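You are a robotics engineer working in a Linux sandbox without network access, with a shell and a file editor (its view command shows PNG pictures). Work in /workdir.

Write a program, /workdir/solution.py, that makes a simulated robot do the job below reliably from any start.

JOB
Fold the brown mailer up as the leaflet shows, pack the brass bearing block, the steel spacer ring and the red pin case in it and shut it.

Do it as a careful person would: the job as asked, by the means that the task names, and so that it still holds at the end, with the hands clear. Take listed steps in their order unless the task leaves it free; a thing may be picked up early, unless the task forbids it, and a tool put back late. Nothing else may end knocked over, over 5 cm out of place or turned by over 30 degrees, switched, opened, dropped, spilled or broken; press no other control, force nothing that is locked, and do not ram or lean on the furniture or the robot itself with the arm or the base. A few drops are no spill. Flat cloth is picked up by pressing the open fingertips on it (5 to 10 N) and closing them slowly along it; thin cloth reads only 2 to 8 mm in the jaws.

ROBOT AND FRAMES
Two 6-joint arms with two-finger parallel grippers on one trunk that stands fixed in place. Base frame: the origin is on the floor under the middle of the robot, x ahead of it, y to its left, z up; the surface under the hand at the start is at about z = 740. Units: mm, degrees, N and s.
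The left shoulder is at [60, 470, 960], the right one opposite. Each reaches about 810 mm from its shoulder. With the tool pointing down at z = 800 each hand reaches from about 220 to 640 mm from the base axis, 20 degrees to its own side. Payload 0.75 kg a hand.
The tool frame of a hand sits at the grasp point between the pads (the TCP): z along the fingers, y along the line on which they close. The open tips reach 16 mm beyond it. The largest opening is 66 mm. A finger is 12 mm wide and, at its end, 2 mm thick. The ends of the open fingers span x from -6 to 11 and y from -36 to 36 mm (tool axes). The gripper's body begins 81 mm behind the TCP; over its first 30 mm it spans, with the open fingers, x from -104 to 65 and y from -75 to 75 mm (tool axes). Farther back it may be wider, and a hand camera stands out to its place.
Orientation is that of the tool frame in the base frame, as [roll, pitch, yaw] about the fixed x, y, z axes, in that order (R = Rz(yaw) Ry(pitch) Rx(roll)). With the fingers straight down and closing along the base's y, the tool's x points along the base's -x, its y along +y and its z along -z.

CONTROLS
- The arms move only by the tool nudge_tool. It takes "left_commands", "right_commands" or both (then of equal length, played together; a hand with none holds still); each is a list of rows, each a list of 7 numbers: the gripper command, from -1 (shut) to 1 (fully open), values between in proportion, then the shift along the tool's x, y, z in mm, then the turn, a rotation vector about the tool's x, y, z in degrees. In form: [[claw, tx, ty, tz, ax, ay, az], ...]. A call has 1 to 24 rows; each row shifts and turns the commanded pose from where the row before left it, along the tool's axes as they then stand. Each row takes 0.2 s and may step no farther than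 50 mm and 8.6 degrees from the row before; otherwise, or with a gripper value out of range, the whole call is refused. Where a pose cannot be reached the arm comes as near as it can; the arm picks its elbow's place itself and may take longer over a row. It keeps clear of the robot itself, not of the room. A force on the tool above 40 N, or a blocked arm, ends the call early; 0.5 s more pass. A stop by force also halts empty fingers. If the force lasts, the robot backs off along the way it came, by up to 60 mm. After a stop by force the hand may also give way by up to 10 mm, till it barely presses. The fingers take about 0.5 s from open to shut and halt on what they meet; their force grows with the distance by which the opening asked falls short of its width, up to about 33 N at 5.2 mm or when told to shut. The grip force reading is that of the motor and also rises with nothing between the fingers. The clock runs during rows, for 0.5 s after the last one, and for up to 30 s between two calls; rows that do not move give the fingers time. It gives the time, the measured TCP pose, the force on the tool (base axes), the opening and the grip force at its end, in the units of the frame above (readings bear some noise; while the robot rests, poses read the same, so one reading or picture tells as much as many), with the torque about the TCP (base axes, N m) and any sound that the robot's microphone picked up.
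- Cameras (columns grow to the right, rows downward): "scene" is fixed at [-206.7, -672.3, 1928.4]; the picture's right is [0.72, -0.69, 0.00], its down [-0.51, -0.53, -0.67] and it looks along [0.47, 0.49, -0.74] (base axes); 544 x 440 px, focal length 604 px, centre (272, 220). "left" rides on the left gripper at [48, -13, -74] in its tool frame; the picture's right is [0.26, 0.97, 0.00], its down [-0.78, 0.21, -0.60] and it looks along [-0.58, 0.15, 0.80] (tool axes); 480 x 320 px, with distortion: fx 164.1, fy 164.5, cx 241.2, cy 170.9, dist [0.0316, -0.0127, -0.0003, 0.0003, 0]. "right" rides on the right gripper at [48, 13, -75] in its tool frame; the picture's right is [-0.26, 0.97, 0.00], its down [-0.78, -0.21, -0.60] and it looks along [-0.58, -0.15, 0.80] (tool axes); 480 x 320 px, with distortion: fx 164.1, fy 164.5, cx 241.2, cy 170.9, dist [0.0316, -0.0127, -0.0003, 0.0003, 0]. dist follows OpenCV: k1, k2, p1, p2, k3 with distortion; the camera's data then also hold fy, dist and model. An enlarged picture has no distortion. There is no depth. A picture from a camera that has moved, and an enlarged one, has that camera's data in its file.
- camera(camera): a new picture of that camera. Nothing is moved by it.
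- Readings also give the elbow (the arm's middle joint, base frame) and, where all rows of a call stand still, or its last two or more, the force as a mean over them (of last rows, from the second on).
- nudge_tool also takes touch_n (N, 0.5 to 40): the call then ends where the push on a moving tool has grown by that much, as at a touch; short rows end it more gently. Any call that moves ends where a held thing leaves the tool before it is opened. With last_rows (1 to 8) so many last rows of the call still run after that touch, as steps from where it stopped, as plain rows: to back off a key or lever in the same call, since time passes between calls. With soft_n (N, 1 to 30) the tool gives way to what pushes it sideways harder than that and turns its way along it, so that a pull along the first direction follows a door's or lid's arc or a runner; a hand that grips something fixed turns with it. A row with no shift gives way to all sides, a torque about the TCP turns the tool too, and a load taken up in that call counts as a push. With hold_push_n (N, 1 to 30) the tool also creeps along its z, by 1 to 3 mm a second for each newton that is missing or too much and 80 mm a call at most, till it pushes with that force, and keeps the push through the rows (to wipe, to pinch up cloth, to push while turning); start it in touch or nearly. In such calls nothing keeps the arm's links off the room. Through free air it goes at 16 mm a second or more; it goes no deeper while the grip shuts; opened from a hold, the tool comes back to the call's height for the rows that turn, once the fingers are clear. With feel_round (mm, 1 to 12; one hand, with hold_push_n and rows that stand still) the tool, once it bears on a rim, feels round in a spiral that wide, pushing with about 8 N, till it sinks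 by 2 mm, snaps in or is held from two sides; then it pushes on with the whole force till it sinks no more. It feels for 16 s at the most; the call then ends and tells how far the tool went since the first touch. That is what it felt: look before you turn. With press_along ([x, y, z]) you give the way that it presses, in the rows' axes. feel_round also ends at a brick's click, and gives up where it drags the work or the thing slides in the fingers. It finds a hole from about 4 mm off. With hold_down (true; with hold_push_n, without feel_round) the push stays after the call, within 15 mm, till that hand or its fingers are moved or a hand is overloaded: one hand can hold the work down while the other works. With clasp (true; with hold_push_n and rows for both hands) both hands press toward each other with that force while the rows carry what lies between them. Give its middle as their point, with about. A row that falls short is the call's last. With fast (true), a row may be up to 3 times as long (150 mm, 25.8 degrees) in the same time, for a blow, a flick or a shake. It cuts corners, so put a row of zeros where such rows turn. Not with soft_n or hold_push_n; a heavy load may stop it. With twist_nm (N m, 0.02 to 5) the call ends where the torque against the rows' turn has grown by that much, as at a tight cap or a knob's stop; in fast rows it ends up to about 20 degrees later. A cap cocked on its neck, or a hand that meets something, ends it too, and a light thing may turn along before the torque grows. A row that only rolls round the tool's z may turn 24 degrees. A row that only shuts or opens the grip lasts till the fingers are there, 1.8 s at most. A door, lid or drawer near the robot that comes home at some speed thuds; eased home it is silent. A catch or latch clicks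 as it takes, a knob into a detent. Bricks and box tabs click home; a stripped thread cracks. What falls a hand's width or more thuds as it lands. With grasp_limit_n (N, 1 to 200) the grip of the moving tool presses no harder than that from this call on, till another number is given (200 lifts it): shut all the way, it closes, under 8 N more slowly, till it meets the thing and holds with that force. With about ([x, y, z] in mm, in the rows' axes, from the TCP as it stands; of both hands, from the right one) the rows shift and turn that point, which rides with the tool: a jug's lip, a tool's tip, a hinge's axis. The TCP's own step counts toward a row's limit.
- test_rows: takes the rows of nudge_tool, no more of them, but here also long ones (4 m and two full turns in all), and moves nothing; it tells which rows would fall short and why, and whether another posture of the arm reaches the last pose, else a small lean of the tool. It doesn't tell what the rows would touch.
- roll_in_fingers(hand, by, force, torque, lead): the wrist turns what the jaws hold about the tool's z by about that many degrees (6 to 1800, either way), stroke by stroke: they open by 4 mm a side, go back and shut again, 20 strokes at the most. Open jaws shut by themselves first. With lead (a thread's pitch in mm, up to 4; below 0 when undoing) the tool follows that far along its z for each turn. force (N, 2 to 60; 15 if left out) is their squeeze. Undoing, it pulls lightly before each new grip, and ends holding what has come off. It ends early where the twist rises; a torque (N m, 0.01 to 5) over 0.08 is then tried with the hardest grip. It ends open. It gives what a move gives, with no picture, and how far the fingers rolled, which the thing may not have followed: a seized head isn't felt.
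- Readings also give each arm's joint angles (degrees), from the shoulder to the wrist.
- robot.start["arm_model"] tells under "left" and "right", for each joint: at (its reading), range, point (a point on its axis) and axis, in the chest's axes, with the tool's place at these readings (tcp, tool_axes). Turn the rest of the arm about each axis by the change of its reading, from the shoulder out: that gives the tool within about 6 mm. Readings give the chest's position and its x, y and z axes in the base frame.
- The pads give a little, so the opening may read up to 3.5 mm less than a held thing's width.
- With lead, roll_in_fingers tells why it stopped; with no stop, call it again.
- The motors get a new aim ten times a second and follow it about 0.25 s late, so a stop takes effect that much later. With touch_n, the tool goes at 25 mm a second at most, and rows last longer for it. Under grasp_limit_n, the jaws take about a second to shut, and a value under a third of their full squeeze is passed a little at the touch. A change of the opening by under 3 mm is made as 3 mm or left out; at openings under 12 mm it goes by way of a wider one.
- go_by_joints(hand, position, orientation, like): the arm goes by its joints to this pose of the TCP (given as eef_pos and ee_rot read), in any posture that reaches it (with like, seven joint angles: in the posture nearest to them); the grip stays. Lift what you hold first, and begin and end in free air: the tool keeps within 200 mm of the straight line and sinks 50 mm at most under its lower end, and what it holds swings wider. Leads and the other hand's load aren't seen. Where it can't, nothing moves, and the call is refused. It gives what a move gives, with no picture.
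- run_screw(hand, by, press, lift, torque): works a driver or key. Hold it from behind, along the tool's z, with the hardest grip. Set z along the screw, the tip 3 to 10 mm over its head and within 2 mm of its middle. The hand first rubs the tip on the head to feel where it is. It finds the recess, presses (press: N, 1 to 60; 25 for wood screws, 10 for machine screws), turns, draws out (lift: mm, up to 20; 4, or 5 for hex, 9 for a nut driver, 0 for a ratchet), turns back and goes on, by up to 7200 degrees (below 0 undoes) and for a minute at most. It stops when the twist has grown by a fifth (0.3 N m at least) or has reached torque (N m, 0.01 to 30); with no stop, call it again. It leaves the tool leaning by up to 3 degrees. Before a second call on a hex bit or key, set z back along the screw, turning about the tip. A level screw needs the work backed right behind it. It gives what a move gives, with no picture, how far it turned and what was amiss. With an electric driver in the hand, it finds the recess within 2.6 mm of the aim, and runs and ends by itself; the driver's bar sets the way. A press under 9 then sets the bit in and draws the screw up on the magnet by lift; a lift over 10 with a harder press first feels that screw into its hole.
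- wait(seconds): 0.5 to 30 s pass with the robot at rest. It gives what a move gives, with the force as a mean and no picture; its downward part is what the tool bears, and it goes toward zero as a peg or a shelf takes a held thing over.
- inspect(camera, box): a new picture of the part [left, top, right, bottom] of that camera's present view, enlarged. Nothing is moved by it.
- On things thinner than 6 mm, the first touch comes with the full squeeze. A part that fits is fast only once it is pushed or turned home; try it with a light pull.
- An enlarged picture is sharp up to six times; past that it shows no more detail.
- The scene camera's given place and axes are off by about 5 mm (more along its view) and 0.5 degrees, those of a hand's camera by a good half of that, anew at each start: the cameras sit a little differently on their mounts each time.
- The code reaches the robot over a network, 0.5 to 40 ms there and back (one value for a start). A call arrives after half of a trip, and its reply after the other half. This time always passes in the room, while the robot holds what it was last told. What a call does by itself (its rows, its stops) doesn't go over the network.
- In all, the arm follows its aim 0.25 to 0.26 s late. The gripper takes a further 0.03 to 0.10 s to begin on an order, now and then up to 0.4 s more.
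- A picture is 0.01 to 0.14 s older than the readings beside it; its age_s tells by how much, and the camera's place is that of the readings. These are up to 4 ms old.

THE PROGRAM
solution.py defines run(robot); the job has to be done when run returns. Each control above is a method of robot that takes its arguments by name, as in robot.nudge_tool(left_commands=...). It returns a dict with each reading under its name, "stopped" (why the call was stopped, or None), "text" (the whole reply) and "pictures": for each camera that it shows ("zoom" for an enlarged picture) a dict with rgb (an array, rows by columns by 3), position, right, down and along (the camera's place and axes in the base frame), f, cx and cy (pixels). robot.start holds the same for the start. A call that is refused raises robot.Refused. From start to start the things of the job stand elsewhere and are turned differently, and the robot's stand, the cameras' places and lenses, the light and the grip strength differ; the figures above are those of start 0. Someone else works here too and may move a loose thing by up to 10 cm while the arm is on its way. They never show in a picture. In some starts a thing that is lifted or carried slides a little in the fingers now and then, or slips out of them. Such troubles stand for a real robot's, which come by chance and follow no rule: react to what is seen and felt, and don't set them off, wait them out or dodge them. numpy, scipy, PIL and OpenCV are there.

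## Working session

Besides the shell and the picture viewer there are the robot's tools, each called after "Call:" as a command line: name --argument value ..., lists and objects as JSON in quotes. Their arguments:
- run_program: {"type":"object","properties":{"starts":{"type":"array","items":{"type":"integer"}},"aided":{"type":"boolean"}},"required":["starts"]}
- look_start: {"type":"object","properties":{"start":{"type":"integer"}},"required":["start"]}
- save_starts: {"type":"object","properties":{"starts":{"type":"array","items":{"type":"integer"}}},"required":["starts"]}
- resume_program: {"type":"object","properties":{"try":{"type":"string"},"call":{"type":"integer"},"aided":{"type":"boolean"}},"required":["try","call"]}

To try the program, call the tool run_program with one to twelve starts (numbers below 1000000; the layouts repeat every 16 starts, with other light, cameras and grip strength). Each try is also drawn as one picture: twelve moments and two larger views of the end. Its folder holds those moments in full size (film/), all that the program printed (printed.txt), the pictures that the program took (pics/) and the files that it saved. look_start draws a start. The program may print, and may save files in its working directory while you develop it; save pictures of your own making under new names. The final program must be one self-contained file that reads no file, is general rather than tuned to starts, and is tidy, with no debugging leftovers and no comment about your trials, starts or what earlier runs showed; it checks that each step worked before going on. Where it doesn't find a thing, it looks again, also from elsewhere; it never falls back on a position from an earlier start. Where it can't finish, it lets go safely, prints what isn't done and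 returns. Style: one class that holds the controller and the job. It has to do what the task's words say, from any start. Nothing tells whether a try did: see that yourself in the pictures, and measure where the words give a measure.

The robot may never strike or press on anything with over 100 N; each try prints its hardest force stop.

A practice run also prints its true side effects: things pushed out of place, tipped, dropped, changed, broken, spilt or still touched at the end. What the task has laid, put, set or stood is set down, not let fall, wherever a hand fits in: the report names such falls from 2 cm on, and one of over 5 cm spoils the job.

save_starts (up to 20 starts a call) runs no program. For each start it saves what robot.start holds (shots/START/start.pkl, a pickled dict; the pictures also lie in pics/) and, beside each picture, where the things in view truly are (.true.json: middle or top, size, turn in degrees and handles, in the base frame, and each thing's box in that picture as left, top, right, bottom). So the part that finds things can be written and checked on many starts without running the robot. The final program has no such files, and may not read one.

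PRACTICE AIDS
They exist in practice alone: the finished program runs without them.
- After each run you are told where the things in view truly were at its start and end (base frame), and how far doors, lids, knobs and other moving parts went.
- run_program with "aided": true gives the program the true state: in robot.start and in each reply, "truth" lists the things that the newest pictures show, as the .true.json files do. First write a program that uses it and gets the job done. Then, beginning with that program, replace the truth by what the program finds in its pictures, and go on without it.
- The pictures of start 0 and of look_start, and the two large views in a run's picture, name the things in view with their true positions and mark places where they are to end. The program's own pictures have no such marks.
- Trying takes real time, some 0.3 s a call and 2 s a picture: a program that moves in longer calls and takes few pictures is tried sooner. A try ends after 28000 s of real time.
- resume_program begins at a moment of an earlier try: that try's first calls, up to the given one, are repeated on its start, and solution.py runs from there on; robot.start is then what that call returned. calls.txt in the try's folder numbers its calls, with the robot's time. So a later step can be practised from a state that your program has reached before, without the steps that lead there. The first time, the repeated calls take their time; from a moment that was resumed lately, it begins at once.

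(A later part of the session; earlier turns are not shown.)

```bash
cd /workdir && for d in runs/058_*; do echo $d $(grep -E ' (edge|pried|28|pinch) ' $d/log.txt | head -4 | sed -E 's/ l\[.*box/ box/' | cut -c1-70 | tr '\n' '|'); done; cat sim.py | head -150
```

```text
runs/058_start10 152 edge box(1,2,0) |153 pried box(1,2,0) lw29|169 28 box(2,2,-1) B19 lid8 lw15 rO2|171 pinch box(2,2,-1) B99 lid6 lw7|
runs/058_start13 139 edge box(-3,1,-0) |140 pried box(-2,0,-0) lw35|155 28 box(-0,-1,-1) tilt2 B18 lid8 lw23 rfe2 rO2|157 pinch box(-0,-2,-2) B103 lid2 lw9 rO0|
runs/058_start16 112 edge box(-3,1,-0) |113 pried box(-3,1,-1) lw34|128 28 box(-2,0,-1) tilt2 B19 lid8 lw18 rfe2 rO2|130 pinch box(-3,0,-1) B99 lid6 lw8 rO1|
runs/058_start19 139 edge box(-2,3,1) lw3|140 pried box(-2,3,1) lw48|155 28 box(2,2,-1) B15 lid9|157 pinch box(2,1,-2) B21|
runs/058_start20 115 edge box(-2,2,-1) |116 pried box(-1,3,-1) lw36|131 28 box(2,1,-2) B18 lid8 lw24 rO2|133 pinch box(3,0,-2) B97 lid7 lw6|
runs/058_start22 141 edge box(-1,3,-0) |142 pried box(-1,3,-0) lw31|158 28 box(0,2,-1) B19 lid8 lw17|160 pinch box(0,3,-1) B100 lid4 lw9|
runs/058_start30 134 edge box(0,2,-1) |135 pried box(0,1,-1) lw33|150 28 box(3,1,-1) B21 lid8 lw16|152 pinch box(4,1,-2) B101 lid3 lw9|
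runs/058_start44 156 edge box(1,0,-1) |157 pried box(1,0,-1) lw30|173 28 box(2,-1,-1) B19 lid8 lw16 rO2|175 pinch box(2,0,-1) B101 lid3 lw8|
runs/058_start5 168 edge box(-2,0,-0) |169 pried box(-2,0,-0) lw33|184 28 box(1,-2,-2) tilt2 B18 lid8 lw23 rfe2 rO2|186 pinch box(1,-2,-2) B102 lid3 lw9 rO0|
runs/058_start7 128 edge box(3,1,-1) |129 pried box(4,2,-1) lw34|145 28 box(6,-0,-1) B20 lid8 lw19|147 pinch box(6,-0,-2) B100 lid5 lw9|
runs/058_start8 MOVED 28 steel [517.0, 285.0, 748.0] [512.0, 230.0, 748.0] -102.0 0|120 edge box(-5,-3,0) |121 pried box(-5,-4,0) lw30|136 28 box(-3,-5,-1) B20 lid8 lw16|
runs/058_start9 139 edge box(-7,-1,-0) |140 pried box(-7,-1,-0) lw31|155 28 box(-2,-3,-2) tilt2 B17 lid8 lw22 rfe2 rO2|157 pinch box(-3,-3,-2) B101 lid4 lw8 rO0|
"""Own approximate replica of the cell, for designing motions (dev only)."""
import numpy as np, mujoco, pickle, json, cv2
from scipy.spatial.transform import Rotation as Rot
from scipy.spatial import ConvexHull
from kin import Arm, J
TH=2.8
def fm(a,k=1e-3): return ' '.join(f'{v*k:.6g}' for v in np.ravel(a))
def mir(P,sx=1,sy=1): return [(x*sx,y*sy) for x,y in P]
EAR=[(69.5,106),(69.5,164),(73,167.3),(122,167.3),(135,142),(137,106)]
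WING=[(142,98.5),(144,112),(152,127),(168,144),(196,161),(240,161),(262,98.5)]
def rect(x0,x1,y0,y1): return [(x0,y0),(x1,y0),(x1,y1),(x0,y1)]
PAN={'floor':(None,None,None,rect(-66.5,66.5,-108.3,108.3)),
 'F':('floor',(-66.5,0),(0,1,0),rect(-139,-66.5,-105.5,105.5)),
 'B':('floor',(66.5,0),(0,-1,0),rect(66.5,139.8,-105.5,105.5)),
 'lid':('B',(139.8,0),(0,-1,0),rect(139.8,268.8,-97.5,97.5)),
 'tuck':('lid',(268.8,0),(0,-1,0),[(268.8,-92.5),(318,-92.5),(331,-87),(336,-74),(336,74),(331,87),(318,92.5),(268.8,92.5)])}
for s,k in ((1,'l'),(-1,'r')):
    PAN[k+'fe']=('F',(0,104.8*s),(s,0,0),mir(EAR,-1,s)); PAN[k+'be']=('B',(0,104.8*s),(s,0,0),mir(EAR,1,s))
    PAN[k+'O']=('floor',(0,108.3*s),(s,0,0),mir(rect(-68,68,108.3,181.3),1,s))
    PAN[k+'T']=(k+'O',(0,181.3*s),(s,0,0),mir(rect(-64,64,181.3,188.1),1,s))
    PAN[k+'I']=(k+'T',(0,188.1*s),(s,0,0),mir([(-64,188.1),(64,188.1),(61,259.3),(-61,259.3)],1,s))
    PAN[k+'w']=('lid',(0,97.3*s),(s,0,0),mir(WING,1,s))
LEN={'F':211,'B':211,'lid':195,'tuck':185,'fe':67,'be':67,'O':133,'T':128,'I':128,'w':120}
LONG={'F':'front wall','B':'back wall','lid':'lid','tuck':'tuck flap'}
for s in ('left','right'):
    for n,k in (('outer wall','O'),('wall top','T'),('inner wall','I'),('front ear','fe'),('back ear','be'),('lid wing','w')): LONG[s[0]+k]=s+' '+n
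ITEMS={'brass bearing block':('box',(35,17,8),.25),'steel spacer ring':('cylinder',(25,8),.15),'red pin case':('box',(46,9,9),.03)}
FING=np.array([(-2.5,0,16),(7.5,0,16),(-2.5,1.2,16),(7.5,1.2,16),(-31,1.5,-48),(31,1.5,-48),(-31,30,-48),(24,30,-48),(-24,4,-73),(24,4,-73),(-24,29,-73),(24,29,-73),(-10,0,-5),(14,0,-5)],float)
KP=[60,200,220,30,50,10];FR=[.3,2.1,1.9,.17,.17,.066];DAMP=[7,22,22,3,5,1]
DEF=dict(k=.5,alpha=.52,y0=8,lim=138,limT=102,mu_t=.6,mu_c=.5,mu_f=.9,dens=.2,brk=.6,hid=0,fric=.008,latch=1.)
class Refused(Exception): pass
class Sim:
    Refused=Refused
    def __init__(s,start,seed=0,**par):
        s.par=P=DEF|par; s.rng=np.random.default_rng(seed)
        st=pickle.load(open(f'/workdir/shots/{start%16}/start.pkl','rb')); s.st=st
        tr={t['name']:t for c in ('scene','left','right') for t in json.load(open(f'/workdir/shots/{start%16}/pics/000_{c}.true.json'))['things']}
        s.arm={h:Arm(st['arm_model'][h]) for h in ('left','right')}
        A='';W='';ACT='';EQ='';EX=''
        fr=lambda mu,pr:f'friction="{mu} .004 .0001" priority="{pr}"'
        for h,a in s.arm.items():
            T,_,As,Ps=a.fk(np.zeros(6),True); y=Ps[0][1]; ct='contype="%d" conaffinity="%d"'%((2,13) if h=='left' else (4,11))
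            geo=[f'<geom name="{h}_base" type="cylinder" size=".05 .04" pos="{fm([60,y,915])}" contype="0" conaffinity="0" mass=".5"/>',
                 f'<geom name="{h}_upper" type="box" size=".025 .035 .16" pos="{fm([60,y,1110])}" contype="0" conaffinity="0" mass=".1"/>',
                 f'<geom name="{h}_fore" type="box" size=".022 .03 .1" pos="{fm([119.5,y,1350])}" {ct} mass=".1"/>',
                 f'<geom name="{h}_fore2" type="box" size=".03 .036 .058" pos="{fm([119.5,y,1518])}" {ct} mass=".1"/>',
                 f'<geom name="{h}_wrist" type="box" size=".025 .033 .035" pos="{fm([119.5,y,1595])}" {ct} mass=".05"/>','']
            for i in range(6):
                W+=f'<body name="{h}{i}" gravcomp="1"><joint name="{h}{i}" pos="{fm(Ps[i])}" axis="{fm(As[i],1)}" range="{fm(a.lim[i],1)}" frictionloss="{FR[i]}" damping="{DAMP[i]}" armature="{[.2,.4,.4,.05,.05,.01][i]}" solreffriction=".004 1" solimpfriction=".999 .999 .001"/>'+geo[i]
                ACT+=f'<position name="{h}{i}" joint="{h}{i}" kp="{KP[i]}"/>'
            sy=-13 if h=='left' else 13
            W+=f'<body name="{h}_tool" gravcomp="1" pos="{fm(T[:3,3])}"><geom name="{h}_rail" type="box" size=".032 .077 .0135" pos="-.002 0 -.0865" {ct} mass=".12"/><geom name="{h}_motor" type="box" size=".026 .02 .018" pos="-.016 0 -.116" {ct} mass=".05"/>'
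            W+=f'<geom name="{h}_cam" type="sphere" size=".0125" pos="{fm([51,sy,-79])}" {ct} mass=".001"/><geom name="{h}_bracket" type="box" size=".036 .023 .014" pos="-.078 0 -.113" euler="0 .45 0" {ct} mass=".04"/>'
            for k in (1,-1):
                A+=f'<mesh name="{h}f{k}" vertex="{fm(FING*[1,k,1])}"/>'
                W+=f'<body name="{h}_f{k}" gravcomp="1"><joint name="{h}g{k}" type="slide" axis="0 {k} 0" range="0 .033" damping="60" armature=".3"/><geom name="{h}_fing{k}" type="mesh" mesh="{h}f{k}" {ct} mass=".01" {fr(P["mu_f"],3)} condim="4" rgba=".25 .25 .25 1"/></body>'
            W+='</body>'*7
            EQ+=f'<joint joint1="{h}g1" joint2="{h}g-1" solref=".003 1" solimp=".999 .999 .001"/>'
            ACT+=f'<position name="{h}g" joint="{h}g1" kp="25000" forcerange="-66 66" forcelimited="true"/>'
        def body(n):
            nonlocal A
            par,piv,ax,poly=PAN[n]; V=[(x,y,z) for x,y in poly for z in (-TH/2,TH/2)]
            area=ConvexHull(poly).volume; c=np.mean(poly,0); ext=np.ptp(poly,axis=0)
            o=f'<body name="{n}"'
            if par is None:
                m=tr['brown mailer'] if 'at' not in P else dict(centre=list(P['at'][:2]),yaw=P['at'][2]-90); o+=f' pos="{fm(m["centre"][:2]+[740+TH/2])}" euler="0 0 {np.radians(m["yaw"]+90)}"><freejoint name="floor"/>'
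            else:
                lim=P['limT'] if n[1:] in ('T','I') else P['lim']
                o+=f'><joint name="{n}" pos="{fm(piv+(0,))}" axis="{fm(ax,1)}" range="-1.6 {np.radians(lim)}" armature="2e-5" damping="{.012*s.L(n)}" frictionloss="{P["fric"]*s.L(n)}" solreflimit=".003 1" solimplimit=".999 .999 .001" solreffriction=".004 1" solimpfriction=".99 .99 .001"/>'
            if len(poly)==4 and n[1:]!='I': o+=f'<geom name="{n}" type="box" pos="{fm([*c,0])}" size="{fm([*ext/2,TH/2])}"'
            else: A+=f'<mesh name="{n}" vertex="{fm(V)}"/>'; o+=f'<geom name="{n}" type="mesh" mesh="{n}"'
            o+=f' mass="{area*1e-6*P["dens"]}" contype="1" conaffinity="15" {fr(P["mu_c"],1)} rgba=".72 .53 .33 1"/>'
            return o+''.join(body(k) for k in PAN if PAN[k][0]==n)+'</body>'
        W+=body('floor')
        for k in 'lr': EX+=f'<exclude body1="{k}O" body2="{k}I"/><exclude body1="floor" body2="{k}I"/>' if P.get('excl',1) else ''
        for n,(ty,sz,ms) in ITEMS.items():
            t=tr[n] if 'at' not in P else dict(centre={'b':[600,-480,748],'s':[620,480,748],'r':[520,520,749]}[n[0]],yaw=0); W+=f'<body name="{n}" pos="{fm(t["centre"])}" euler="0 0 {np.radians(t["yaw"])}"><freejoint/><geom name="{n}" type="{ty}" size="{fm(sz)}" mass="{ms}" contype="1" conaffinity="15" {fr(.4,1)} rgba="{ {"b":".8 .7 .2","s":".7 .7 .75","r":".8 .1 .1"}[n[0]]} 1"/></body>'
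        W+=f'<geom name="table" type="box" size=".45 .7 .05" pos=".45 0 .69" contype="8" conaffinity="7" {fr(P["mu_t"],2)} rgba=".3 .42 .6 1"/>'
        W+='<geom name="platform" type="box" size=".1 .7 .012" pos=".08 0 .83" contype="8" conaffinity="7" rgba=".15 .15 .15 1"/>'
        W+='<geom name="margin" type="box" size=".1 .7 .03" pos=".092 0 .822" contype="8" conaffinity="6" rgba=".15 .15 .15 1"/>'
        W+='<geom name="leaflet" type="box" size=".002 .2 .14" pos=".76 -.08 .85" euler="0 .6 0" contype="8" conaffinity="7" rgba=".9 .9 .9 1"/>'
        xml=f'<mujoco><compiler angle="radian" autolimits="true"/><option timestep=".0015" integrator="implicitfast" cone="elliptic" impratio="5"/><default><geom solref=".004 1" solimp=".99 .999 .0005" rgba=".33 .33 .36 1"/></default><asset>{A}</asset><worldbody>{W}</worldbody><contact>{EX}</contact><equality>{EQ}</equality><actuator>{ACT}</actuator></mujoco>'
        s.m=m=mujoco.MjModel.from_xml_string(xml); s.d=d=mujoco.MjData(m)
        s.qi={h:np.array([m.joint(f'{h}{i}').qposadr[0] for i in range(6)]) for h in s.arm}
        s.ai={h:np.array([m.actuator(f'{h}{i}').id for i in range(6)]) for h in s.arm}
        s.H=[n for n in PAN if n!='floor']; s.hj=np.array([m.joint(n).id for n in s.H]); s.hq=m.jnt_qposadr[s.hj]; s.hd=m.jnt_dofadr[s.hj]
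        s.hl=np.array([s.L(n) for n in s.H]); s.top=np.zeros(len(s.H)); s.rest=np.zeros(len(s.H)); s.latched={'l':False,'r':False}
        s.cmd={};s.qc={};s.gc={};s.off={}
        for h,a in s.arm.items():
            s.off[h]=np.radians(s.rng.normal(0,1,6)*[.15,.15,.15,.5,.5,1.])*P['hid']
            d.qpos[s.qi[h]]=a.at+s.off[h]; s.qc[h]=a.at.copy(); s.cmd[h]=a.fk(a.at); s.gc[h]=.033
            for k in (1,-1): d.joint(f'{h}g{k}').qpos=.033
        s.aim={h:s.qc[h].copy() for h in s.arm}; s.gaim=dict(s.gc); s.touched={}; s.frames=[]; s.ncall=0; s.maxf=0
        s.gname=[m.geom(i).name for i in range(m.ngeom)]; s.isrob=np.array([n.startswith(('left_','right_')) for n in s.gname])
        s.run(.6); s.t0=d.time; s.start=s.reply()|{'arm_model':st['arm_model'],'pictures':st['pictures']}
    def L(s,n): return LEN[n if n in LEN else n[1:]]/1000
    def crease(s):
        P=s.par; th=s.d.qpos[s.hq]; s.top=np.maximum(s.top,th)
        s.rest=np.maximum(s.rest,.52*th-np.radians(6.3)); s.rest+=np.maximum(.61*th-np.radians(1)-s.rest,0)*.015/3; s.rest=np.minimum(s.rest,th+np.radians(11.5))
        a=np.degrees(s.top); k=P['brk']*np.interp(a,[0,35,90,180],[1,1,.6,.6])/np.radians(np.maximum(.48*a+6.3,12))*s.hl
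        s.m.jnt_stiffness[s.hj]=k; s.m.qpos_spring[s.hq]=s.rest
        ang=dict(zip(s.H,np.degrees(th)))
        for c in 'lr':
            if ang[c+'O']>60 and ang[c+'T']+ang[c+'I']>150:
                e=s.d.body('floor').xmat.reshape(3,3).T@(s.d.body(c+'I').xpos+s.d.body(c+'I').xmat.reshape(3,3)@np.array([0,.2593*(1 if c=='l' else -1),0])-s.d.body('floor').xpos)
                if abs(e[1])>.1015-s.par['latch']/1000 and e[2]<.004: s.latched[c]=True
            if s.latched[c]:
                for n in 'OTI':
                    i=s.H.index(c+n); s.m.jnt_stiffness[s.hj[i]]=4.; s.m.qpos_spring[s.hq[i]]=np.pi/2
    def run(s,T,ramp=None):
        n=max(1,int(round(T/.015))); q0={h:s.qc[h].copy() for h in s.arm}; f6=np.zeros(6); sag={}
        for h,a in s.arm.items():
            T_,_,As,Ps=a.fk((ramp or {}).get(h,s.qc[h]),True); v=np.array([0,.16,.21,.58,.41,.3])/100*(As*np.cross([0,0,1],T_[:3,3]-110*T_[:3,2]-Ps)).sum(1); v[1]+=.0019*As[1]@np.cross([0,0,1],Ps[2]-Ps[1]); sag[h]=np.radians(v)
        for i in range(n):
            for h in s.arm:
                if ramp and h in ramp: s.qc[h]=q0[h]+(ramp[h]-q0[h])*(i+1)/n
                s.aim[h]+=(s.qc[h]-s.aim[h])*.15; s.d.ctrl[s.ai[h]]=s.aim[h]+s.off[h]+sag[h]
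                s.gaim[h]+=np.clip(s.gc[h]-s.gaim[h],-.001,.001); s.d.actuator(h+'g').ctrl=s.gaim[h]
            s.crease(); mujoco.mj_step(s.m,s.d,10)
            if i%3==0:
                G=s.d.contact.geom
                for k in np.nonzero(s.isrob[G].any(1))[0] if len(G) else []:
                    mujoco.mj_contactForce(s.m,s.d,k,f6); key=tuple(sorted((s.gname[G[k,0]],s.gname[G[k,1]]),key=lambda n:not n.startswith(('left_','right_'))))
                    if f6[0]>0: s.touched[key]=max(s.touched.get(key,0),f6[0])
    def wrench(s,h):
        a=s.arm[h]; q=s.d.qpos[s.qi[h]]-s.off[h]; T,Jm,_,Ps=a.fk(q,True); Jm=Jm*np.array([1e-3]*3+[1]*3)[:,None]
        di=s.m.jnt_dofadr[[s.m.joint(f'{h}{i}').id for i in range(6)]]
        tau=s.d.actuator_force[s.ai[h]]-s.d.qfrc_bias[di]+s.d.qfrc_gravcomp[di]-s.m.dof_damping[di]*s.d.qvel[di]
        return T,q,-np.linalg.solve(Jm@Jm.T+1e-4*np.eye(6),Jm@tau),Ps
    def truth(s):
        o=[]
        for n,b in [('brown mailer','floor')]+[(n,n) for n in ITEMS]:
            R=s.d.body(b).xmat.reshape(3,3); o.append(dict(name=n,centre=(s.d.body(b).xpos*1000).tolist(),yaw=np.degrees(np.arctan2(R[1,0],R[0,0]))-(90 if b=='floor' else 0),tilt=np.degrees(np.arccos(min(1,R[2,2])))))
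        return o+[dict(name='brown mailer '+LONG[n],now=float(np.degrees(s.d.qpos[q]))) for n,q in zip(s.H,s.hq)]
    def reply(s,stopped=None):
        r={'stopped':stopped,'text':'','time':s.d.time-getattr(s,'t0',s.d.time),'truth':s.truth(),'pictures':{},'touched':s.touched,'chest position':[0,0,960.],'chest axes':np.eye(3).tolist()}; s.touched={}
        for h in s.arm:
            T,q,w,Ps=s.wrench(h)
            r|={h+'_eef_pos':T[:3,3].tolist(),h+'_ee_rot':Rot.from_matrix(T[:3,:3]).as_euler('xyz',degrees=True).tolist(),h+'_contact_force':w[:3].tolist(),h+'_ft_torque':w[3:].tolist(),h+'_grip_width':float(s.d.joint(h+'g1').qpos[0]*2000),h+'_gripper_force':abs(float(s.d.actuator(h+'g').force[0]))/2,h+'_joint angles':np.insert(np.degrees(q),2,0).tolist()}
        return r
    def keep(s): s.frames.append((s.ncall,s.d.time-s.t0,s.d.geom_xpos.copy(),s.d.geom_xmat.copy()))
    def nudge_tool(s,left_commands=None,right_commands=None,grasp_limit_n=None,**kw):
        rows={h:r for h,r in (('left',left_commands),('right',right_commands)) if r}; stop=None; s.ncall+=1
        N=len(next(iter(rows.values()))); assert N<=24
        for h in rows:
            if grasp_limit_n: s.m.actuator(h+'g').forcerange=[-2*min(33,grasp_limit_n),66]
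            for r in rows[h]:
                if np.linalg.norm(r[1:4])>50 or np.linalg.norm(r[4:])>8.6 or abs(r[0])>1: raise Refused(str(r))
        for i in range(N):
            ramp={}
```

```bash
cd /workdir && for t in pinch clamp lid 147 squeezed bent; do echo $t $(grep -hE "^ *[0-9]+ $t " runs/058_*/log.txt | grep -oE ' g-?[0-9]+' | sort | uniq -c | tr '\n' ' '); done; grep -hE ' (28|pinch) ' runs/058_start{5,7,8,9,10,13}/log.txt | grep ' r\[.*l\|l\[.* r\[' | cut -c1-170; sed -n 150,200p sim.py
```

```text
pinch 15 g0 25 g2 1 g3
clamp 1 g0 42 g2 10 g3
lid 13 g2
147 3 g0 9 g2 2 g3
squeezed 11 g0 1 g11 1 g12 1 g14 1 g16 1 g17 1 g18 2 g19 1 g20 4 g24 4 g25
bent 15 g2
184 28        l[195 92 96] e[9.1 10.5 -3.6] f[8 0 -8] g66 r[-10 -88  4] e[-0.4 -0.8 0.7] f[-1 -2 19] g0 box(1,-2,-2) tilt2 B18 lid8 lw23 rfe2 rO2
186 pinch     l[39 82 150] e[5.5 2. 4.6] f[3 1 1] g2 r[-10 -88  4] e[-1. -1.4 0.4] f[0 -1 18] g0 box(1,-2,-2) B102 lid3 lw9 rO0
145 28        l[192 91 95] e[6.3 10.2 -4.4] f[11 -1 -9] g66 r[-11 -89  1] e[-0. -0.7 0.3] f[-3 -5 22] g0 box(6,-0,-1) B20 lid8 lw19
147 pinch     l[38 82 152] e[4.5 1.7 6.5] f[2 1 0] g2 r[-10 -89  0] e[0.4 -0.4 -0. ] f[-2 -4 22] g0 box(6,-0,-2) B100 lid5 lw9
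136 28        l[193 90 96] e[7.3 9. -3.4] f[10 -1 -8] g66 r[-10 -86  4] e[-0.5 0.9 -0.5] f[1 0 16] g0 box(-3,-5,-1) B20 lid8 lw16
138 pinch     l[36 83 148] e[3.1 2.8 3.2] f[4 -1 1] g2 r[-10 -86  3] e[-0.3 0.7 -0.8] f[0 1 17] g0 box(-3,-5,-1) B100 lid5 lw8
550 pinch     r[66 -142 163] e[2.5 1.8 1.9] f[-11 -6  1] g2 box(-3,-3,0) lw55
155 28        l[197 92 97] e[11.2 11.1 -2.2] f[9 1 -8] g66 r[-11 -86  4] e[-1.2 0.2 -0.3] f[1 -1 18] g0 box(-2,-3,-2) tilt2 B17 lid8 lw22 rfe2 rO2
157 pinch     l[40 82 150] e[6.6 1.8 4.8] f[4 0 0] g3 r[-11 -86  4] e[-1.2 0. -0.9] f[1 0 17] g0 box(-3,-3,-2) B101 lid4 lw8 rO0
578 pinch     r[69 -143 163] e[3.9 0.9 1.7] f[-12 -7  1] g2 box(-5,-1,-0) lw57
169 28        l[195 91 95] e[8.8 9.7 -4. ] f[10 -1 -10] g66 r[-12 -86  2] e[-1.5 0.1 0.6] f[-1 -3 21] g0 box(2,2,-1) B19 lid8 lw15 rO2
171 pinch     l[37 82 149] e[4.1 1.5 4.2] f[5 -2 1] g2 r[-12 -87  2] e[-1.7 -0.1 -0.1] f[-2 -2 19] g0 box(2,2,-1) B99 lid6 lw7
155 28        l[195 90 97] e[8.5 9.2 -2.3] f[8 1 -8] g66 r[-9 -85  4] e[-0.1 0.6 -0.2] f[0 -1 17] g0 box(-0,-1,-1) tilt2 B18 lid8 lw23 rfe2 rO2
157 pinch     l[35 82 149] e[2. 2.2 3.8] f[4 -1 0] g2 r[-10 -86  3] e[-0.8 -0.2 -1.3] f[1 0 16] g0 box(-0,-2,-2) B103 lid2 lw9 rO0
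            ramp={}
            for h in rows:
                r=rows[h][i]; D=np.eye(4); D[:3,:3]=Rot.from_rotvec(r[4:],degrees=True).as_matrix(); D[:3,3]=r[1:4]
                s.cmd[h]=s.cmd[h]@D; ramp[h],e=s.arm[h].ik(s.cmd[h],s.qc[h]); s.gc[h]=(r[0]+1)*.0165-(.002 if r[0]<=-1 else 0)
                if e>2: s.touched[(h,'UNREACHED')]=max(e,s.touched.get((h,'UNREACHED'),0))
            s.run(max(.2,max(np.abs(ramp[h]-s.qc[h]).max() for h in rows)/1.5),ramp); s.keep()
            f=max(np.linalg.norm(s.wrench(h)[2][:3]) for h in rows); s.maxf=max(s.maxf,f)
            if f>40:
                stop=f'force {f:.0f} in row {i+1}'
                for h in rows: s.cmd[h],s.qc[h],_,_=s.wrench(h)
                break
        s.run(.5); s.keep(); return s.reply(stop)
    def go_by_joints(s,hand,position,orientation,like=None):
        T=np.eye(4);T[:3,:3]=Rot.from_euler('xyz',orientation,degrees=True).as_matrix();T[:3,3]=position; a=s.arm[hand]; s.ncall+=1
        ref=s.qc[hand] if like is None else np.radians(np.array(like)[J]); sol=[a.ik(T,q,80) for q in [ref]+[ref*[1,1,1,0,0,0]+np.radians([0,0,0,u,v,w]) for u in (-90,0,90) for v in (-60,60) for w in (-90,90)]]
        sol=[q for q,e in sol if e<1]
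        if not sol: raise Refused('no posture')
        q=min(sol,key=lambda q:np.abs(q-ref).sum()); s.cmd[hand]=T; q0=s.qc[hand].copy(); n=int(np.abs(q-q0).max()/.2)+2
        for i in range(n): s.run(.2,{hand:q0+(q-q0)*(i+1)/n}); s.keep()
        s.run(.6); s.keep(); return s.reply()
    def wait(s,seconds): s.ncall+=1; s.run(min(seconds,8)); return s.reply()
    def camera(s,camera): s.ncall+=1; return {'truth':s.truth(),'pictures':{camera:s.st['pictures'][camera]}}
    def inspect(s,camera,box): s.ncall+=1; return {'truth':s.truth(),'pictures':{}}
    def tris(s):
        if hasattr(s,'_t'): return s._t
        out=[]
        for g in range(s.m.ngeom):
            ty=s.m.geom_type[g]; z=s.m.geom_size[g]
            if ty==7: k=s.m.geom_dataid[g]; V=s.m.mesh_vert[s.m.mesh_vertadr[k]:s.m.mesh_vertadr[k]+s.m.mesh_vertnum[k]]
            elif ty==5: V=np.array([(z[0]*np.cos(t),z[0]*np.sin(t),u*z[1]) for t in np.arange(10)*np.pi/5 for u in (-1,1)])
            else: V=np.array([(a,b,c) for a in (-1,1) for b in (-1,1) for c in (-1,1)])*(z if ty==6 else z[0]*.8)
            h=ConvexHull(V); out.append((V[h.simplices],h.equations[:,:3]))
        s._t=out; return out
    def draw(s,fr,az=200,el=35,half=230,size=(400,320),at=None,hide=('platform','margin')):
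        n,t,X,M=fr; W,H=size; a,e=np.radians([az,el]); back=np.array([np.cos(a)*np.cos(e),np.sin(a)*np.cos(e),np.sin(e)]); rt=np.array([-np.sin(a),np.cos(a),0]); C=np.array([rt,np.cross(rt,back),-back])
        c=X[s.m.geom('floor').id]*1000; c[2]=800; c=c if at is None else np.array(at); k=W/2/half
        Z=np.full((H,W),1e9); I=np.full((H,W,3),235,np.uint8); ID=np.full((H,W),-1); N=np.zeros((H,W),np.float32); light=np.array([-.3,.45,.84])
        for g,(T,Nn) in enumerate(s.tris()):
            if s.gname[g] in hide or s.gname[g].endswith(('_base','_upper')): continue
            R=M[g].reshape(3,3); P=((T@R.T+X[g])*1000-c)@C.T*k+[W/2,H/2,0]; Nw=Nn@R.T; col=s.m.geom_rgba[g,:3]*(np.array([1,1.35,1]) if s.gname[g].startswith('left_') else 1)
            for p,nw in zip(P,Nw):
                if nw@back<=1e-3: continue
                x0,y0=np.maximum(np.floor(p[:,:2].min(0)),0).astype(int); x1,y1=np.minimum(np.ceil(p[:,:2].max(0))+1,[W,H]).astype(int)
                if x1<=x0 or y1<=y0: continue
                mk=np.zeros((y1-y0,x1-x0),np.uint8); cv2.fillConvexPoly(mk,np.round((p[:,:2]-[x0,y0])*16).astype(np.int32),1,8,4)
                nc=C@nw; z=np.clip(p[0,2]-(nc[0]*(np.arange(x0,x1)[None]-p[0,0])+nc[1]*(np.arange(y0,y1)[:,None]-p[0,1]))/nc[2],p[:,2].min(),p[:,2].max())
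                w=(mk>0)&(z<Z[y0:y1,x0:x1]); Z[y0:y1,x0:x1][w]=z[w]; I[y0:y1,x0:x1][w]=np.clip(col*255*(.8+.4*(nw@light)),0,255); ID[y0:y1,x0:x1][w]=g
        ed=(ID[1:,1:]!=ID[:-1,1:])|(ID[1:,1:]!=ID[1:,:-1]); I[1:,1:][ed]//=2
        cv2.putText(I,f'{n} {t:.1f}s',(4,14),0,.5,(255,255,0),1); return I
    def film(s,path,calls=None,n=12,cols=4,ends=False,**kw):
        F=[f for f in s.frames if calls is None or calls[0]<=f[0]<=calls[1]]
```

```bash
cd /workdir && awk '/MARK 8/{f=1} f' runs/058_start44/log.txt | cut -c1-190 | head -70
```

```text
MARK 8 311 t 490.3
319 clamp     r[-62 -55 54] e[2.2 -2.6 -1.1] f[-2 0 13] g2 box(4,-3,0) F91 lbe72
324 fit 0.01 x 453(-1) y -2(+1) yaw -0(-0)
326 tipped    l[-18 267 52] e[0.9 0.6 -4.3] f[-1 1 4] g66 r[-57 -51 77] e[0.1 -0.9 1. ] f[-9 -6 1] g2 box(-0,0,-1) tilt10 
329 lowered   l[-13 223 30] e[1. -0.4 -1.1] f[-6 2 4] g66 r[-65 -53 54] e[2.4 -3. -1.3] f[4 3 14] g2 box(1,-1,-1) lO4 lT2
330 scoop     l[-12 206 29] e[1.5 0.5 -1.6] f[-6 2 4] g66 box(2,-2,-2) lO6 lT3 lI3
331 up        l[-9 73 142] e[5.2 3.7 -2.1] f[-8 8 2] g66 box(2,-2,-2) lbe91 lO90 lT11 lI9
335 fit 0.04 x 454(-1) y -4(-0) yaw -1(+1) lO 48(+0) lT 2(+0~2)
338 flat      l[-1 116 83] e[7.6 4.7 4.4] f[-7 11 8] g66 box(1,0,-1) B69 lfe99 lbe96 lT37 lI44
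345 fit 0.02 x 454(-1) y -9(-0) yaw -1(-0) B 68(-1) F 93(+3)
352 lid       r[57 -83 149] e[3.1 -3.3 1.1] f[9 2 3] g2 box(-3,-3,-2) B89 lid6 lfe90 lbe90 lT38
354 rolled    l[23 110 61] e[33.9 3.6 31.2] f[-4 13 17] g29 box(10,2,-8) F84 tk-5 lT81 lI84
356 squeezed  l[9 99 60] e[18.9 -9.5 33.1] f[-3 9 21] g11 box(5,-7,-4) lT70 lI110
358 back      l[7 97 60] e[16.8 -7.2 33.2] f[3 -3 16] g9 box(4,-7,-3) tk-1 lT60 lI119
360 sheared   l[8 100 57] e[17.6 -13.3 30.5] f[-2 9 25] g12 box(4,-8,-3) lid2 lT74 lI106
362 back      l[3 97 57] e[13.1 -6.6 29.9] f[3 -4 15] g8 box(1,-8,-2) lid4 lT60 lI119
364 sheared   l[5 99 56] e[14.6 -13.8 28.6] f[-6 11 24] g12 box(1,-8,-2) lid2 lT68 lI112
366 back      l[1 97 55] e[10.9 -7.5 28.3] f[1 -2 14] g8 box(-1,-8,-1) lid3 lT60 lI119
368 sheared   l[2 99 53] e[11.8 -13.9 26.1] f[-6 9 22] g13 box(-1,-9,-2) lid1 lT69 lI111
370 back      l[-1 96 53] e[9.1 -7.5 25.7] f[2 -4 12] g8 box(-3,-8,-1) lT60 lI119
372 sheared   l[0 99 51] e[10.1 -13.9 23.5] f[-5 8 20] g13 box(-3,-9,-1) lT68 lI112
Could not fold the left side wall: the left tabs did not click home
TROUBLE 9 @ ['fold_side:1114', 'close_side:1087']
373 all       l[0 99 51] e[10.1 -13.9 23.5] f[-5 8 20] g13 r[61 -88 149] e[7.2 -8.1 0.6] f[5 1 2] g3 box(-3,-9,-1) F84 B90 lfe90 lbe90 lw8 lO90 lT68 lI112 rfe81 rbe76
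388 fit 0.09 x 442(-2) y -16(+1) yaw -8(-0) F 86(+3) B 79(-2) lid 0(-1) lw 7(-0) lT 43(+0~4) lI 40(-29~5) rfe 78(-3~6) rbe 74(-1~2)
396 clamp     r[-62 -55 55] e[2.4 -2.7 -0.8] f[3 3 13] g2 box(4,-2,-1) F91 B76 lfe88 lbe78 lO49 lT42 lI69
398 fit 0.11 x 453(-1) y -1(+1) yaw -1(+0)
401 flat      l[-9 110 79] e[0.1 -1.2 0.3] f[-5 6 2] g66 box(-0,-0,1) B80 lbe70 lO11 lT39 lI66
408 fit 0.04 x 452(-1) y -1(+0) yaw 0(+0) B 79(-0) F 87(+3)
415 lid       r[56 -81 151] e[2.3 -0.6 2.7] f[9 4 3] g2 box(0,1,-0) F84 lid4 lO1 rfe79
417 rolled    l[21 116 62] e[32.3 9.5 32.4] f[-5 17 22] g26 box(3,-5,-4) B87 lid7 lO13
419 squeezed  l[24 116 62] e[34.  8.1 34.8] f[-6 17 22] g0 box(4,-6,-4) 
421 back      l[2 98 50] e[11.9 -5.6 23.1] f[5 -6 7] g0 box(7,-8,-2) lid9 lfe100 lw10 lO8
423 sheared   l[22 124 56] e[31.7 11.2 28.6] f[-7 18 24] g0 box(4,-9,-6) B79 lid17 lfe90 lw20 lO13
425 back      l[-9 105 27] e[0.7 1.4 0.5] f[6 -8 -5] g0 box(-10,-5,-2) F82 lid15 lfe110 lw9
427 sheared   l[-6 114 29] e[3.9 0.8 1.8] f[-4 7 10] g0 box(-10,-5,-2) F90 lid13 lfe124
429 back      l[-11 104 29] e[-0.7 -0.4 1.6] f[6 -8 -4] g0 box(-13,-4,-1) F82 lfe111 lw7
431 sheared   l[-7 114 28] e[2.6 1.1 0.9] f[-4 8 8] g0 box(-14,-4,-2) F90 lfe124
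433 back      l[-11 104 28] e[-1.1 -0.3 0.6] f[6 -8 -5] g0 box(-15,-3,-2) F81 lfe111
435 sheared   l[-7 115 27] e[3.2 2.3 0.2] f[-4 9 8] g0 box(-15,-3,-2) F89 lfe122
Could not fold the left side wall: the left tabs did not click home
TROUBLE 9 @ ['fold_side:1114', 'close_side:1087']
436 all       l[-7 115 27] e[3.2 2.3 0.2] f[-4 9 8] g0 r[59 -87 150] e[5.2 -6.8 1.3] f[5 1 3] g3 box(-15,-3,-2) F89 B80 lid13 lfe123 lbe69 lw7 lO14 lT39 lI66 rfe79 rbe76
450 fit 0.05 x 433(-2) y -5(+0) yaw -3(+1) F 86(+3) B 81(+1) lid 5(-2) lw 7(-1) lT 29(-10~5) lI 26(-39~6) rfe 78(-1~5) rbe 75(-1~2)
458 clamp     r[-64 -53 56] e[0.8 -0.7 0.1] f[5 6 15] g2 box(2,-1,0) F92 B77 lid7 lfe90
460 fit 0.09 x 454(+2) y -0(+1) yaw -1(-1)
463 flat      l[-9 112 78] e[-0.6 0.1 -0. ] f[-4 5 2] g66 box(-2,-1,1) lO10
470 fit 0.04 x 451(-1) y -1(-0) yaw -0(-0) B 78(+1) F 87(+3)
477 lid       r[55 -82 149] e[0.9 -1.6 0.4] f[9 4 1] g2 box(-4,0,-1) F84
479 rolled    l[18 118 54] e[28.4 11.3 24.3] f[-4 14 16] g27 box(-4,-8,-5) lid20 lw13 lO13
481 squeezed  l[19 117 54] e[28.9 9. 26.9] f[0 9 18] g0 box(-4,-8,-5) 
483 back      l[-1 99 48] e[9.3 -5.2 21.1] f[4 -6 6] g0 box(0,-11,-2) lfe97
485 sheared   l[-1 120 31] e[9.3 6.8 4.3] f[-2 8 12] g0 box(-25,-6,-6) B64 lid30 lfe92 lbe72 lw9
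487 back      l[-9 104 31] e[0.6 0.3 4.2] f[6 -8 -2] g0 box(-27,-5,-5) B66 lfe94 lbe88
489 sheared   l[-9 111 30] e[0.9 -1.6 3. ] f[-4 6 11] g0 box(-27,-5,-5) lid27 lfe103 lbe83
491 back      l[-12 105 28] e[-1.6 0.7 0.5] f[6 -8 -4] g0 box(-27,-5,-4) B68 lfe93 lbe88
493 sheared   l[-9 114 29] e[0.8 1. 1.9] f[-4 8 11] g0 box(-26,-5,-4) lfe97 lbe81
495 back      l[-11 104 28] e[-1.  0.5 1.2] f[6 -9 -5] g0 box(-26,-4,-4) lfe90 lbe89
497 sheared   l[-10 113 29] e[0.2 0.1 2. ] f[-4 7 10] g0 box(-26,-4,-4) lfe98 lbe84
Could not fold the left side wall: the left tabs did not click home
TROUBLE 9 @ ['fold_side:1114', 'close_side:1087']
498 all       l[-10 113 29] e[0.2 0.1 2. ] f[-4 7 10] g0 r[56 -89 143] e[2.5 -8.8 -4.9] f[1 -1 1] g2 box(-26,-4,-4) F84 B68 lid26 lfe98 lbe84 lw9 lO14 lT39 lI66 rfe79 rbe76
Not done: fold the left side wall, fold the right side wall, seat the side walls, pack the steel spacer ring, pack the red pin case, pack the brass bearing block, bend the tuck, bend the lef
507 all       box(-28,-6,-3) F76 B73 lid15 lfe90 lbe72 lw9 lO14 lT39 lI66 rfe79 rbe76
END ('steel', [22.0, 437.0, 8.0], 0) ('brass', [17.0, -437.0, 8.0], 0) ('red p', [-135.0, 437.0, 9.0], 0)
time 786.8
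```

```bash
cd /workdir && for d in runs/057_* runs/058_*; do awk -v d=${d#runs/} '/MARK 8/{f=1} /MARK 9/{f=0} f&&/ (lid|rolled|squeezed) /&&!/fit/&&n<3{n++; s=$0; sub(/^ *[0-9]+ /,"",s); gsub(/ +/," ",s); sub(/[lr]\[[^]]*\] /,"",s); gsub(/ (l|r)(f|b)e[0-9]+/,"",s); o=o" | "s} f&&/sheared/{k++} END{if(o) print d, o, "sh="k+0}' $d/log.txt; done | cut -c1-290
```

```text
057_start1  | lid e[0.8 0.6 1.7] f[10 5 2] g2 box(0,-3,-1) B90 lid6 lT47 lI25 | rolled e[33.2 0.8 32.6] f[-3 12 15] g30 box(14,-2,-8) lI64 rw-2 | squeezed e[31.8 -6.5 38. ] f[-2 12 19] g18 box(13,-1,-8)  sh=4
057_start10  | lid e[1.9 0.3 0.8] f[10 6 1] g2 box(1,0,1) B90 lid6 lT46 lI25 | rolled e[32.5 2.1 32.5] f[-3 14 16] g31 box(14,4,-6) lI64 rw-2 | squeezed e[31.3 -5.3 36.9] f[-4 13 19] g19 box(14,5,-6)  sh=4
057_start11  | lid e[2.2 -3.7 0.8] f[8 3 3] g2 box(-4,0,-1) B90 lid5 lT48 lI24 | rolled e[7.4 -12.3 19.1] f[3 -4 4] g26 box(-1,-4,-2) lid4 lI56 | squeezed e[6.4 -12.9 21.6] f[-6 8 6] g21 box(0,-3,-1) lI63 sh=2
057_start13  | lid e[0.7 0.3 2. ] f[9 5 3] g2 box(-4,-1,-1) B90 lid6 lT46 lI25 | rolled e[31.1 1.5 31.2] f[-1 12 15] g30 box(9,-3,-7) lI64 | squeezed e[30.6 -5.2 37.9] f[-4 13 19] g18 box(9,-0,-7) tilt2  sh=3
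057_start15  | lid e[-1. 1.9 2.5] f[9 5 2] g2 box(-0,-4,-1) lid6 lw7 lI27 | rolled e[31.1 0.6 31.8] f[-2 12 15] g29 box(13,-3,-7) lI64 rw-2 | squeezed e[30.1 -6.3 38.4] f[-3 13 18] g18 box(13,-1,-7) tilt2  sh=2
057_start2  | lid e[1.5 -0.5 -0.5] f[9 3 2] g2 box(-5,-4,-1) B90 lid5 lI24 | rolled e[33.3 4.2 30.9] f[-1 12 16] g29 box(8,-1,-8) lI64 | squeezed e[31.8 -2.4 37.7] f[-2 12 19] g18 box(7,0,-7)  sh=2
057_start7  | lid e[3.3 1.7 1.6] f[11 4 3] g2 box(3,-3,-1) B90 lid7 lw8 lT48 lI21 | rolled e[34.7 3.4 31.3] f[-2 13 17] g31 box(19,-0,-9) lI64 rw-2 | squeezed e[34.1 -3.6 36.3] f[-2 11 18] g19 box(18,1,-9) tilt2  sh=3
057_start8  | lid e[2.4 0.5 4. ] f[8 3 4] g2 box(-7,-7,-1) lid5 lI33 | rolled e[2.8 -12.5 17.6] f[-5 7 4] g27 box(-5,-10,-1) lI58 | squeezed e[3.3 -13.7 19.4] f[-7 7 6] g20 box(-3,-11,-0) lT90 lI73 sh=1
058_start10  | lid e[1.5 1.5 2.4] f[9 5 3] g2 box(1,3,0) F85 B90 lid6 lI31 | rolled e[36.5 5.7 32.2] f[-3 15 17] g31 box(16,7,-8) lT96 lI66 rw-2 | squeezed e[36.1 -2.7 37.5] f[-3 14 19] g19 box(16,7,-8)  sh=4
058_start13  | lid e[1.6 2.2 3.9] f[9 6 3] g2 box(-4,-1,-1) B90 lid7 lw8 | rolled e[4.3 -6.4 9.1] f[0 1 6] g27 box(1,-2,-3) F86 lid4 lw10 lT99 lI62 | squeezed e[1.2 -10.5 12.5] f[-7 9 8] g25 box(0,-3,-2) lT94 lI67 sh=1
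058_start16  | lid e[3.1 -0.3 4.4] f[7 3 4] g2 box(-7,-3,-2) B70 lid6 | rolled e[0.4 -7.5 4.2] f[-6 7 4] g28 box(-7,-3,-2) F86 lT98 lI65 | squeezed e[-0.5 -10.4 7.3] f[-6 8 8] g25 box(-6,-3,-1) lT88 lI76 sh=1
058_start20  | lid e[2.8 -0.7 2.3] f[8 4 3] g2 box(-5,-0,-1) lid6 | rolled e[31.7 4.1 31.7] f[-2 12 15] g29 box(9,4,-8) F87 tk-5 lT98 lI64 rw-3 | squeezed e[18.4 -7.4 33.7] f[-4 10 20] g16 box(3,0,-5) lid4 tk-2 lT94 lI69 sh=2
058_start22  | lid e[0.4 1.7 2.2] f[10 5 3] g2 box(-3,0,-0) lid6 | rolled e[33.8 3.2 32.2] f[-3 14 16] g29 box(11,5,-8) F88 lT92 lI72 rw-3 | squeezed e[32.6 -3. 38.2] f[-5 15 20] g18 box(11,6,-8) lT90 lI75 sh=2
058_start30  | lid e[2.2 0.6 1.3] f[9 4 2] g2 box(-2,-1,-1) B90 lid5 lT47 lI24 | rolled e[6.4 -6.3 10.4] f[0 -1 6] g27 box(2,0,-3) F86 lT98 lI61 | squeezed e[2.6 -9.3 12. ] f[-9 11 9] g24 box(2,-1,-2) lT91 lI72 sh=1
058_start44  | lid e[3.1 -3.3 1.1] f[9 2 3] g2 box(-3,-3,-2) B89 lid6 lT38 | rolled e[33.9 3.6 31.2] f[-4 13 17] g29 box(10,2,-8) F84 tk-5 lT81 lI84 | squeezed e[18.9 -9.5 33.1] f[-3 9 21] g11 box(5,-7,-4) lT70 lI110 sh=12
058_start5  | lid e[3.2 -1.9 2.4] f[8 4 3] g2 box(-5,-3,-2) F90 B90 lid6 lT48 lI25 | rolled e[3. -5.8 7.8] f[-8 8 9] g28 box(-1,-3,-3) F86 lT98 lI62 | squeezed e[3. -7. 11.8] f[-8 11 12] g14 box(2,-7,-2) lT69 lI110 sh=1
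058_start7  | lid e[2.7 -0.2 0.6] f[11 4 1] g2 box(3,-4,-1) B90 lid6 lw8 lI24 | rolled e[33.7 5.9 30.8] f[-2 12 16] g30 box(19,1,-9) F87 lT98 lI64 rw-3 | squeezed e[15. -6.9 24.9] f[-5 9 16] g20 box(11,-4,-5) lid4 lw9 lI63 sh=2
058_start8  | lid e[4.1 -1.3 4.4] f[8 3 3] g2 box(-6,-7,-1) F90 lid6 lI36 | rolled e[-0. -7.8 4.8] f[-7 8 6] g28 box(-4,-6,-2) F88 lT98 lI64 | squeezed e[-0.9 -10.4 8. ] f[-10 11 7] g25 box(-4,-7,-1) lT88 lI76 sh=1
058_start9  | lid e[2.6 1.8 1.2] f[10 5 2] g2 box(-6,-3,-1) B90 lid6 | rolled e[36.1 6.3 32.1] f[-2 13 17] g30 box(9,1,-9) F87 lT98 lI64 rw-3 | squeezed e[35.8 -2. 37.7] f[-3 13 18] g19 box(9,2,-9)  sh=4
```

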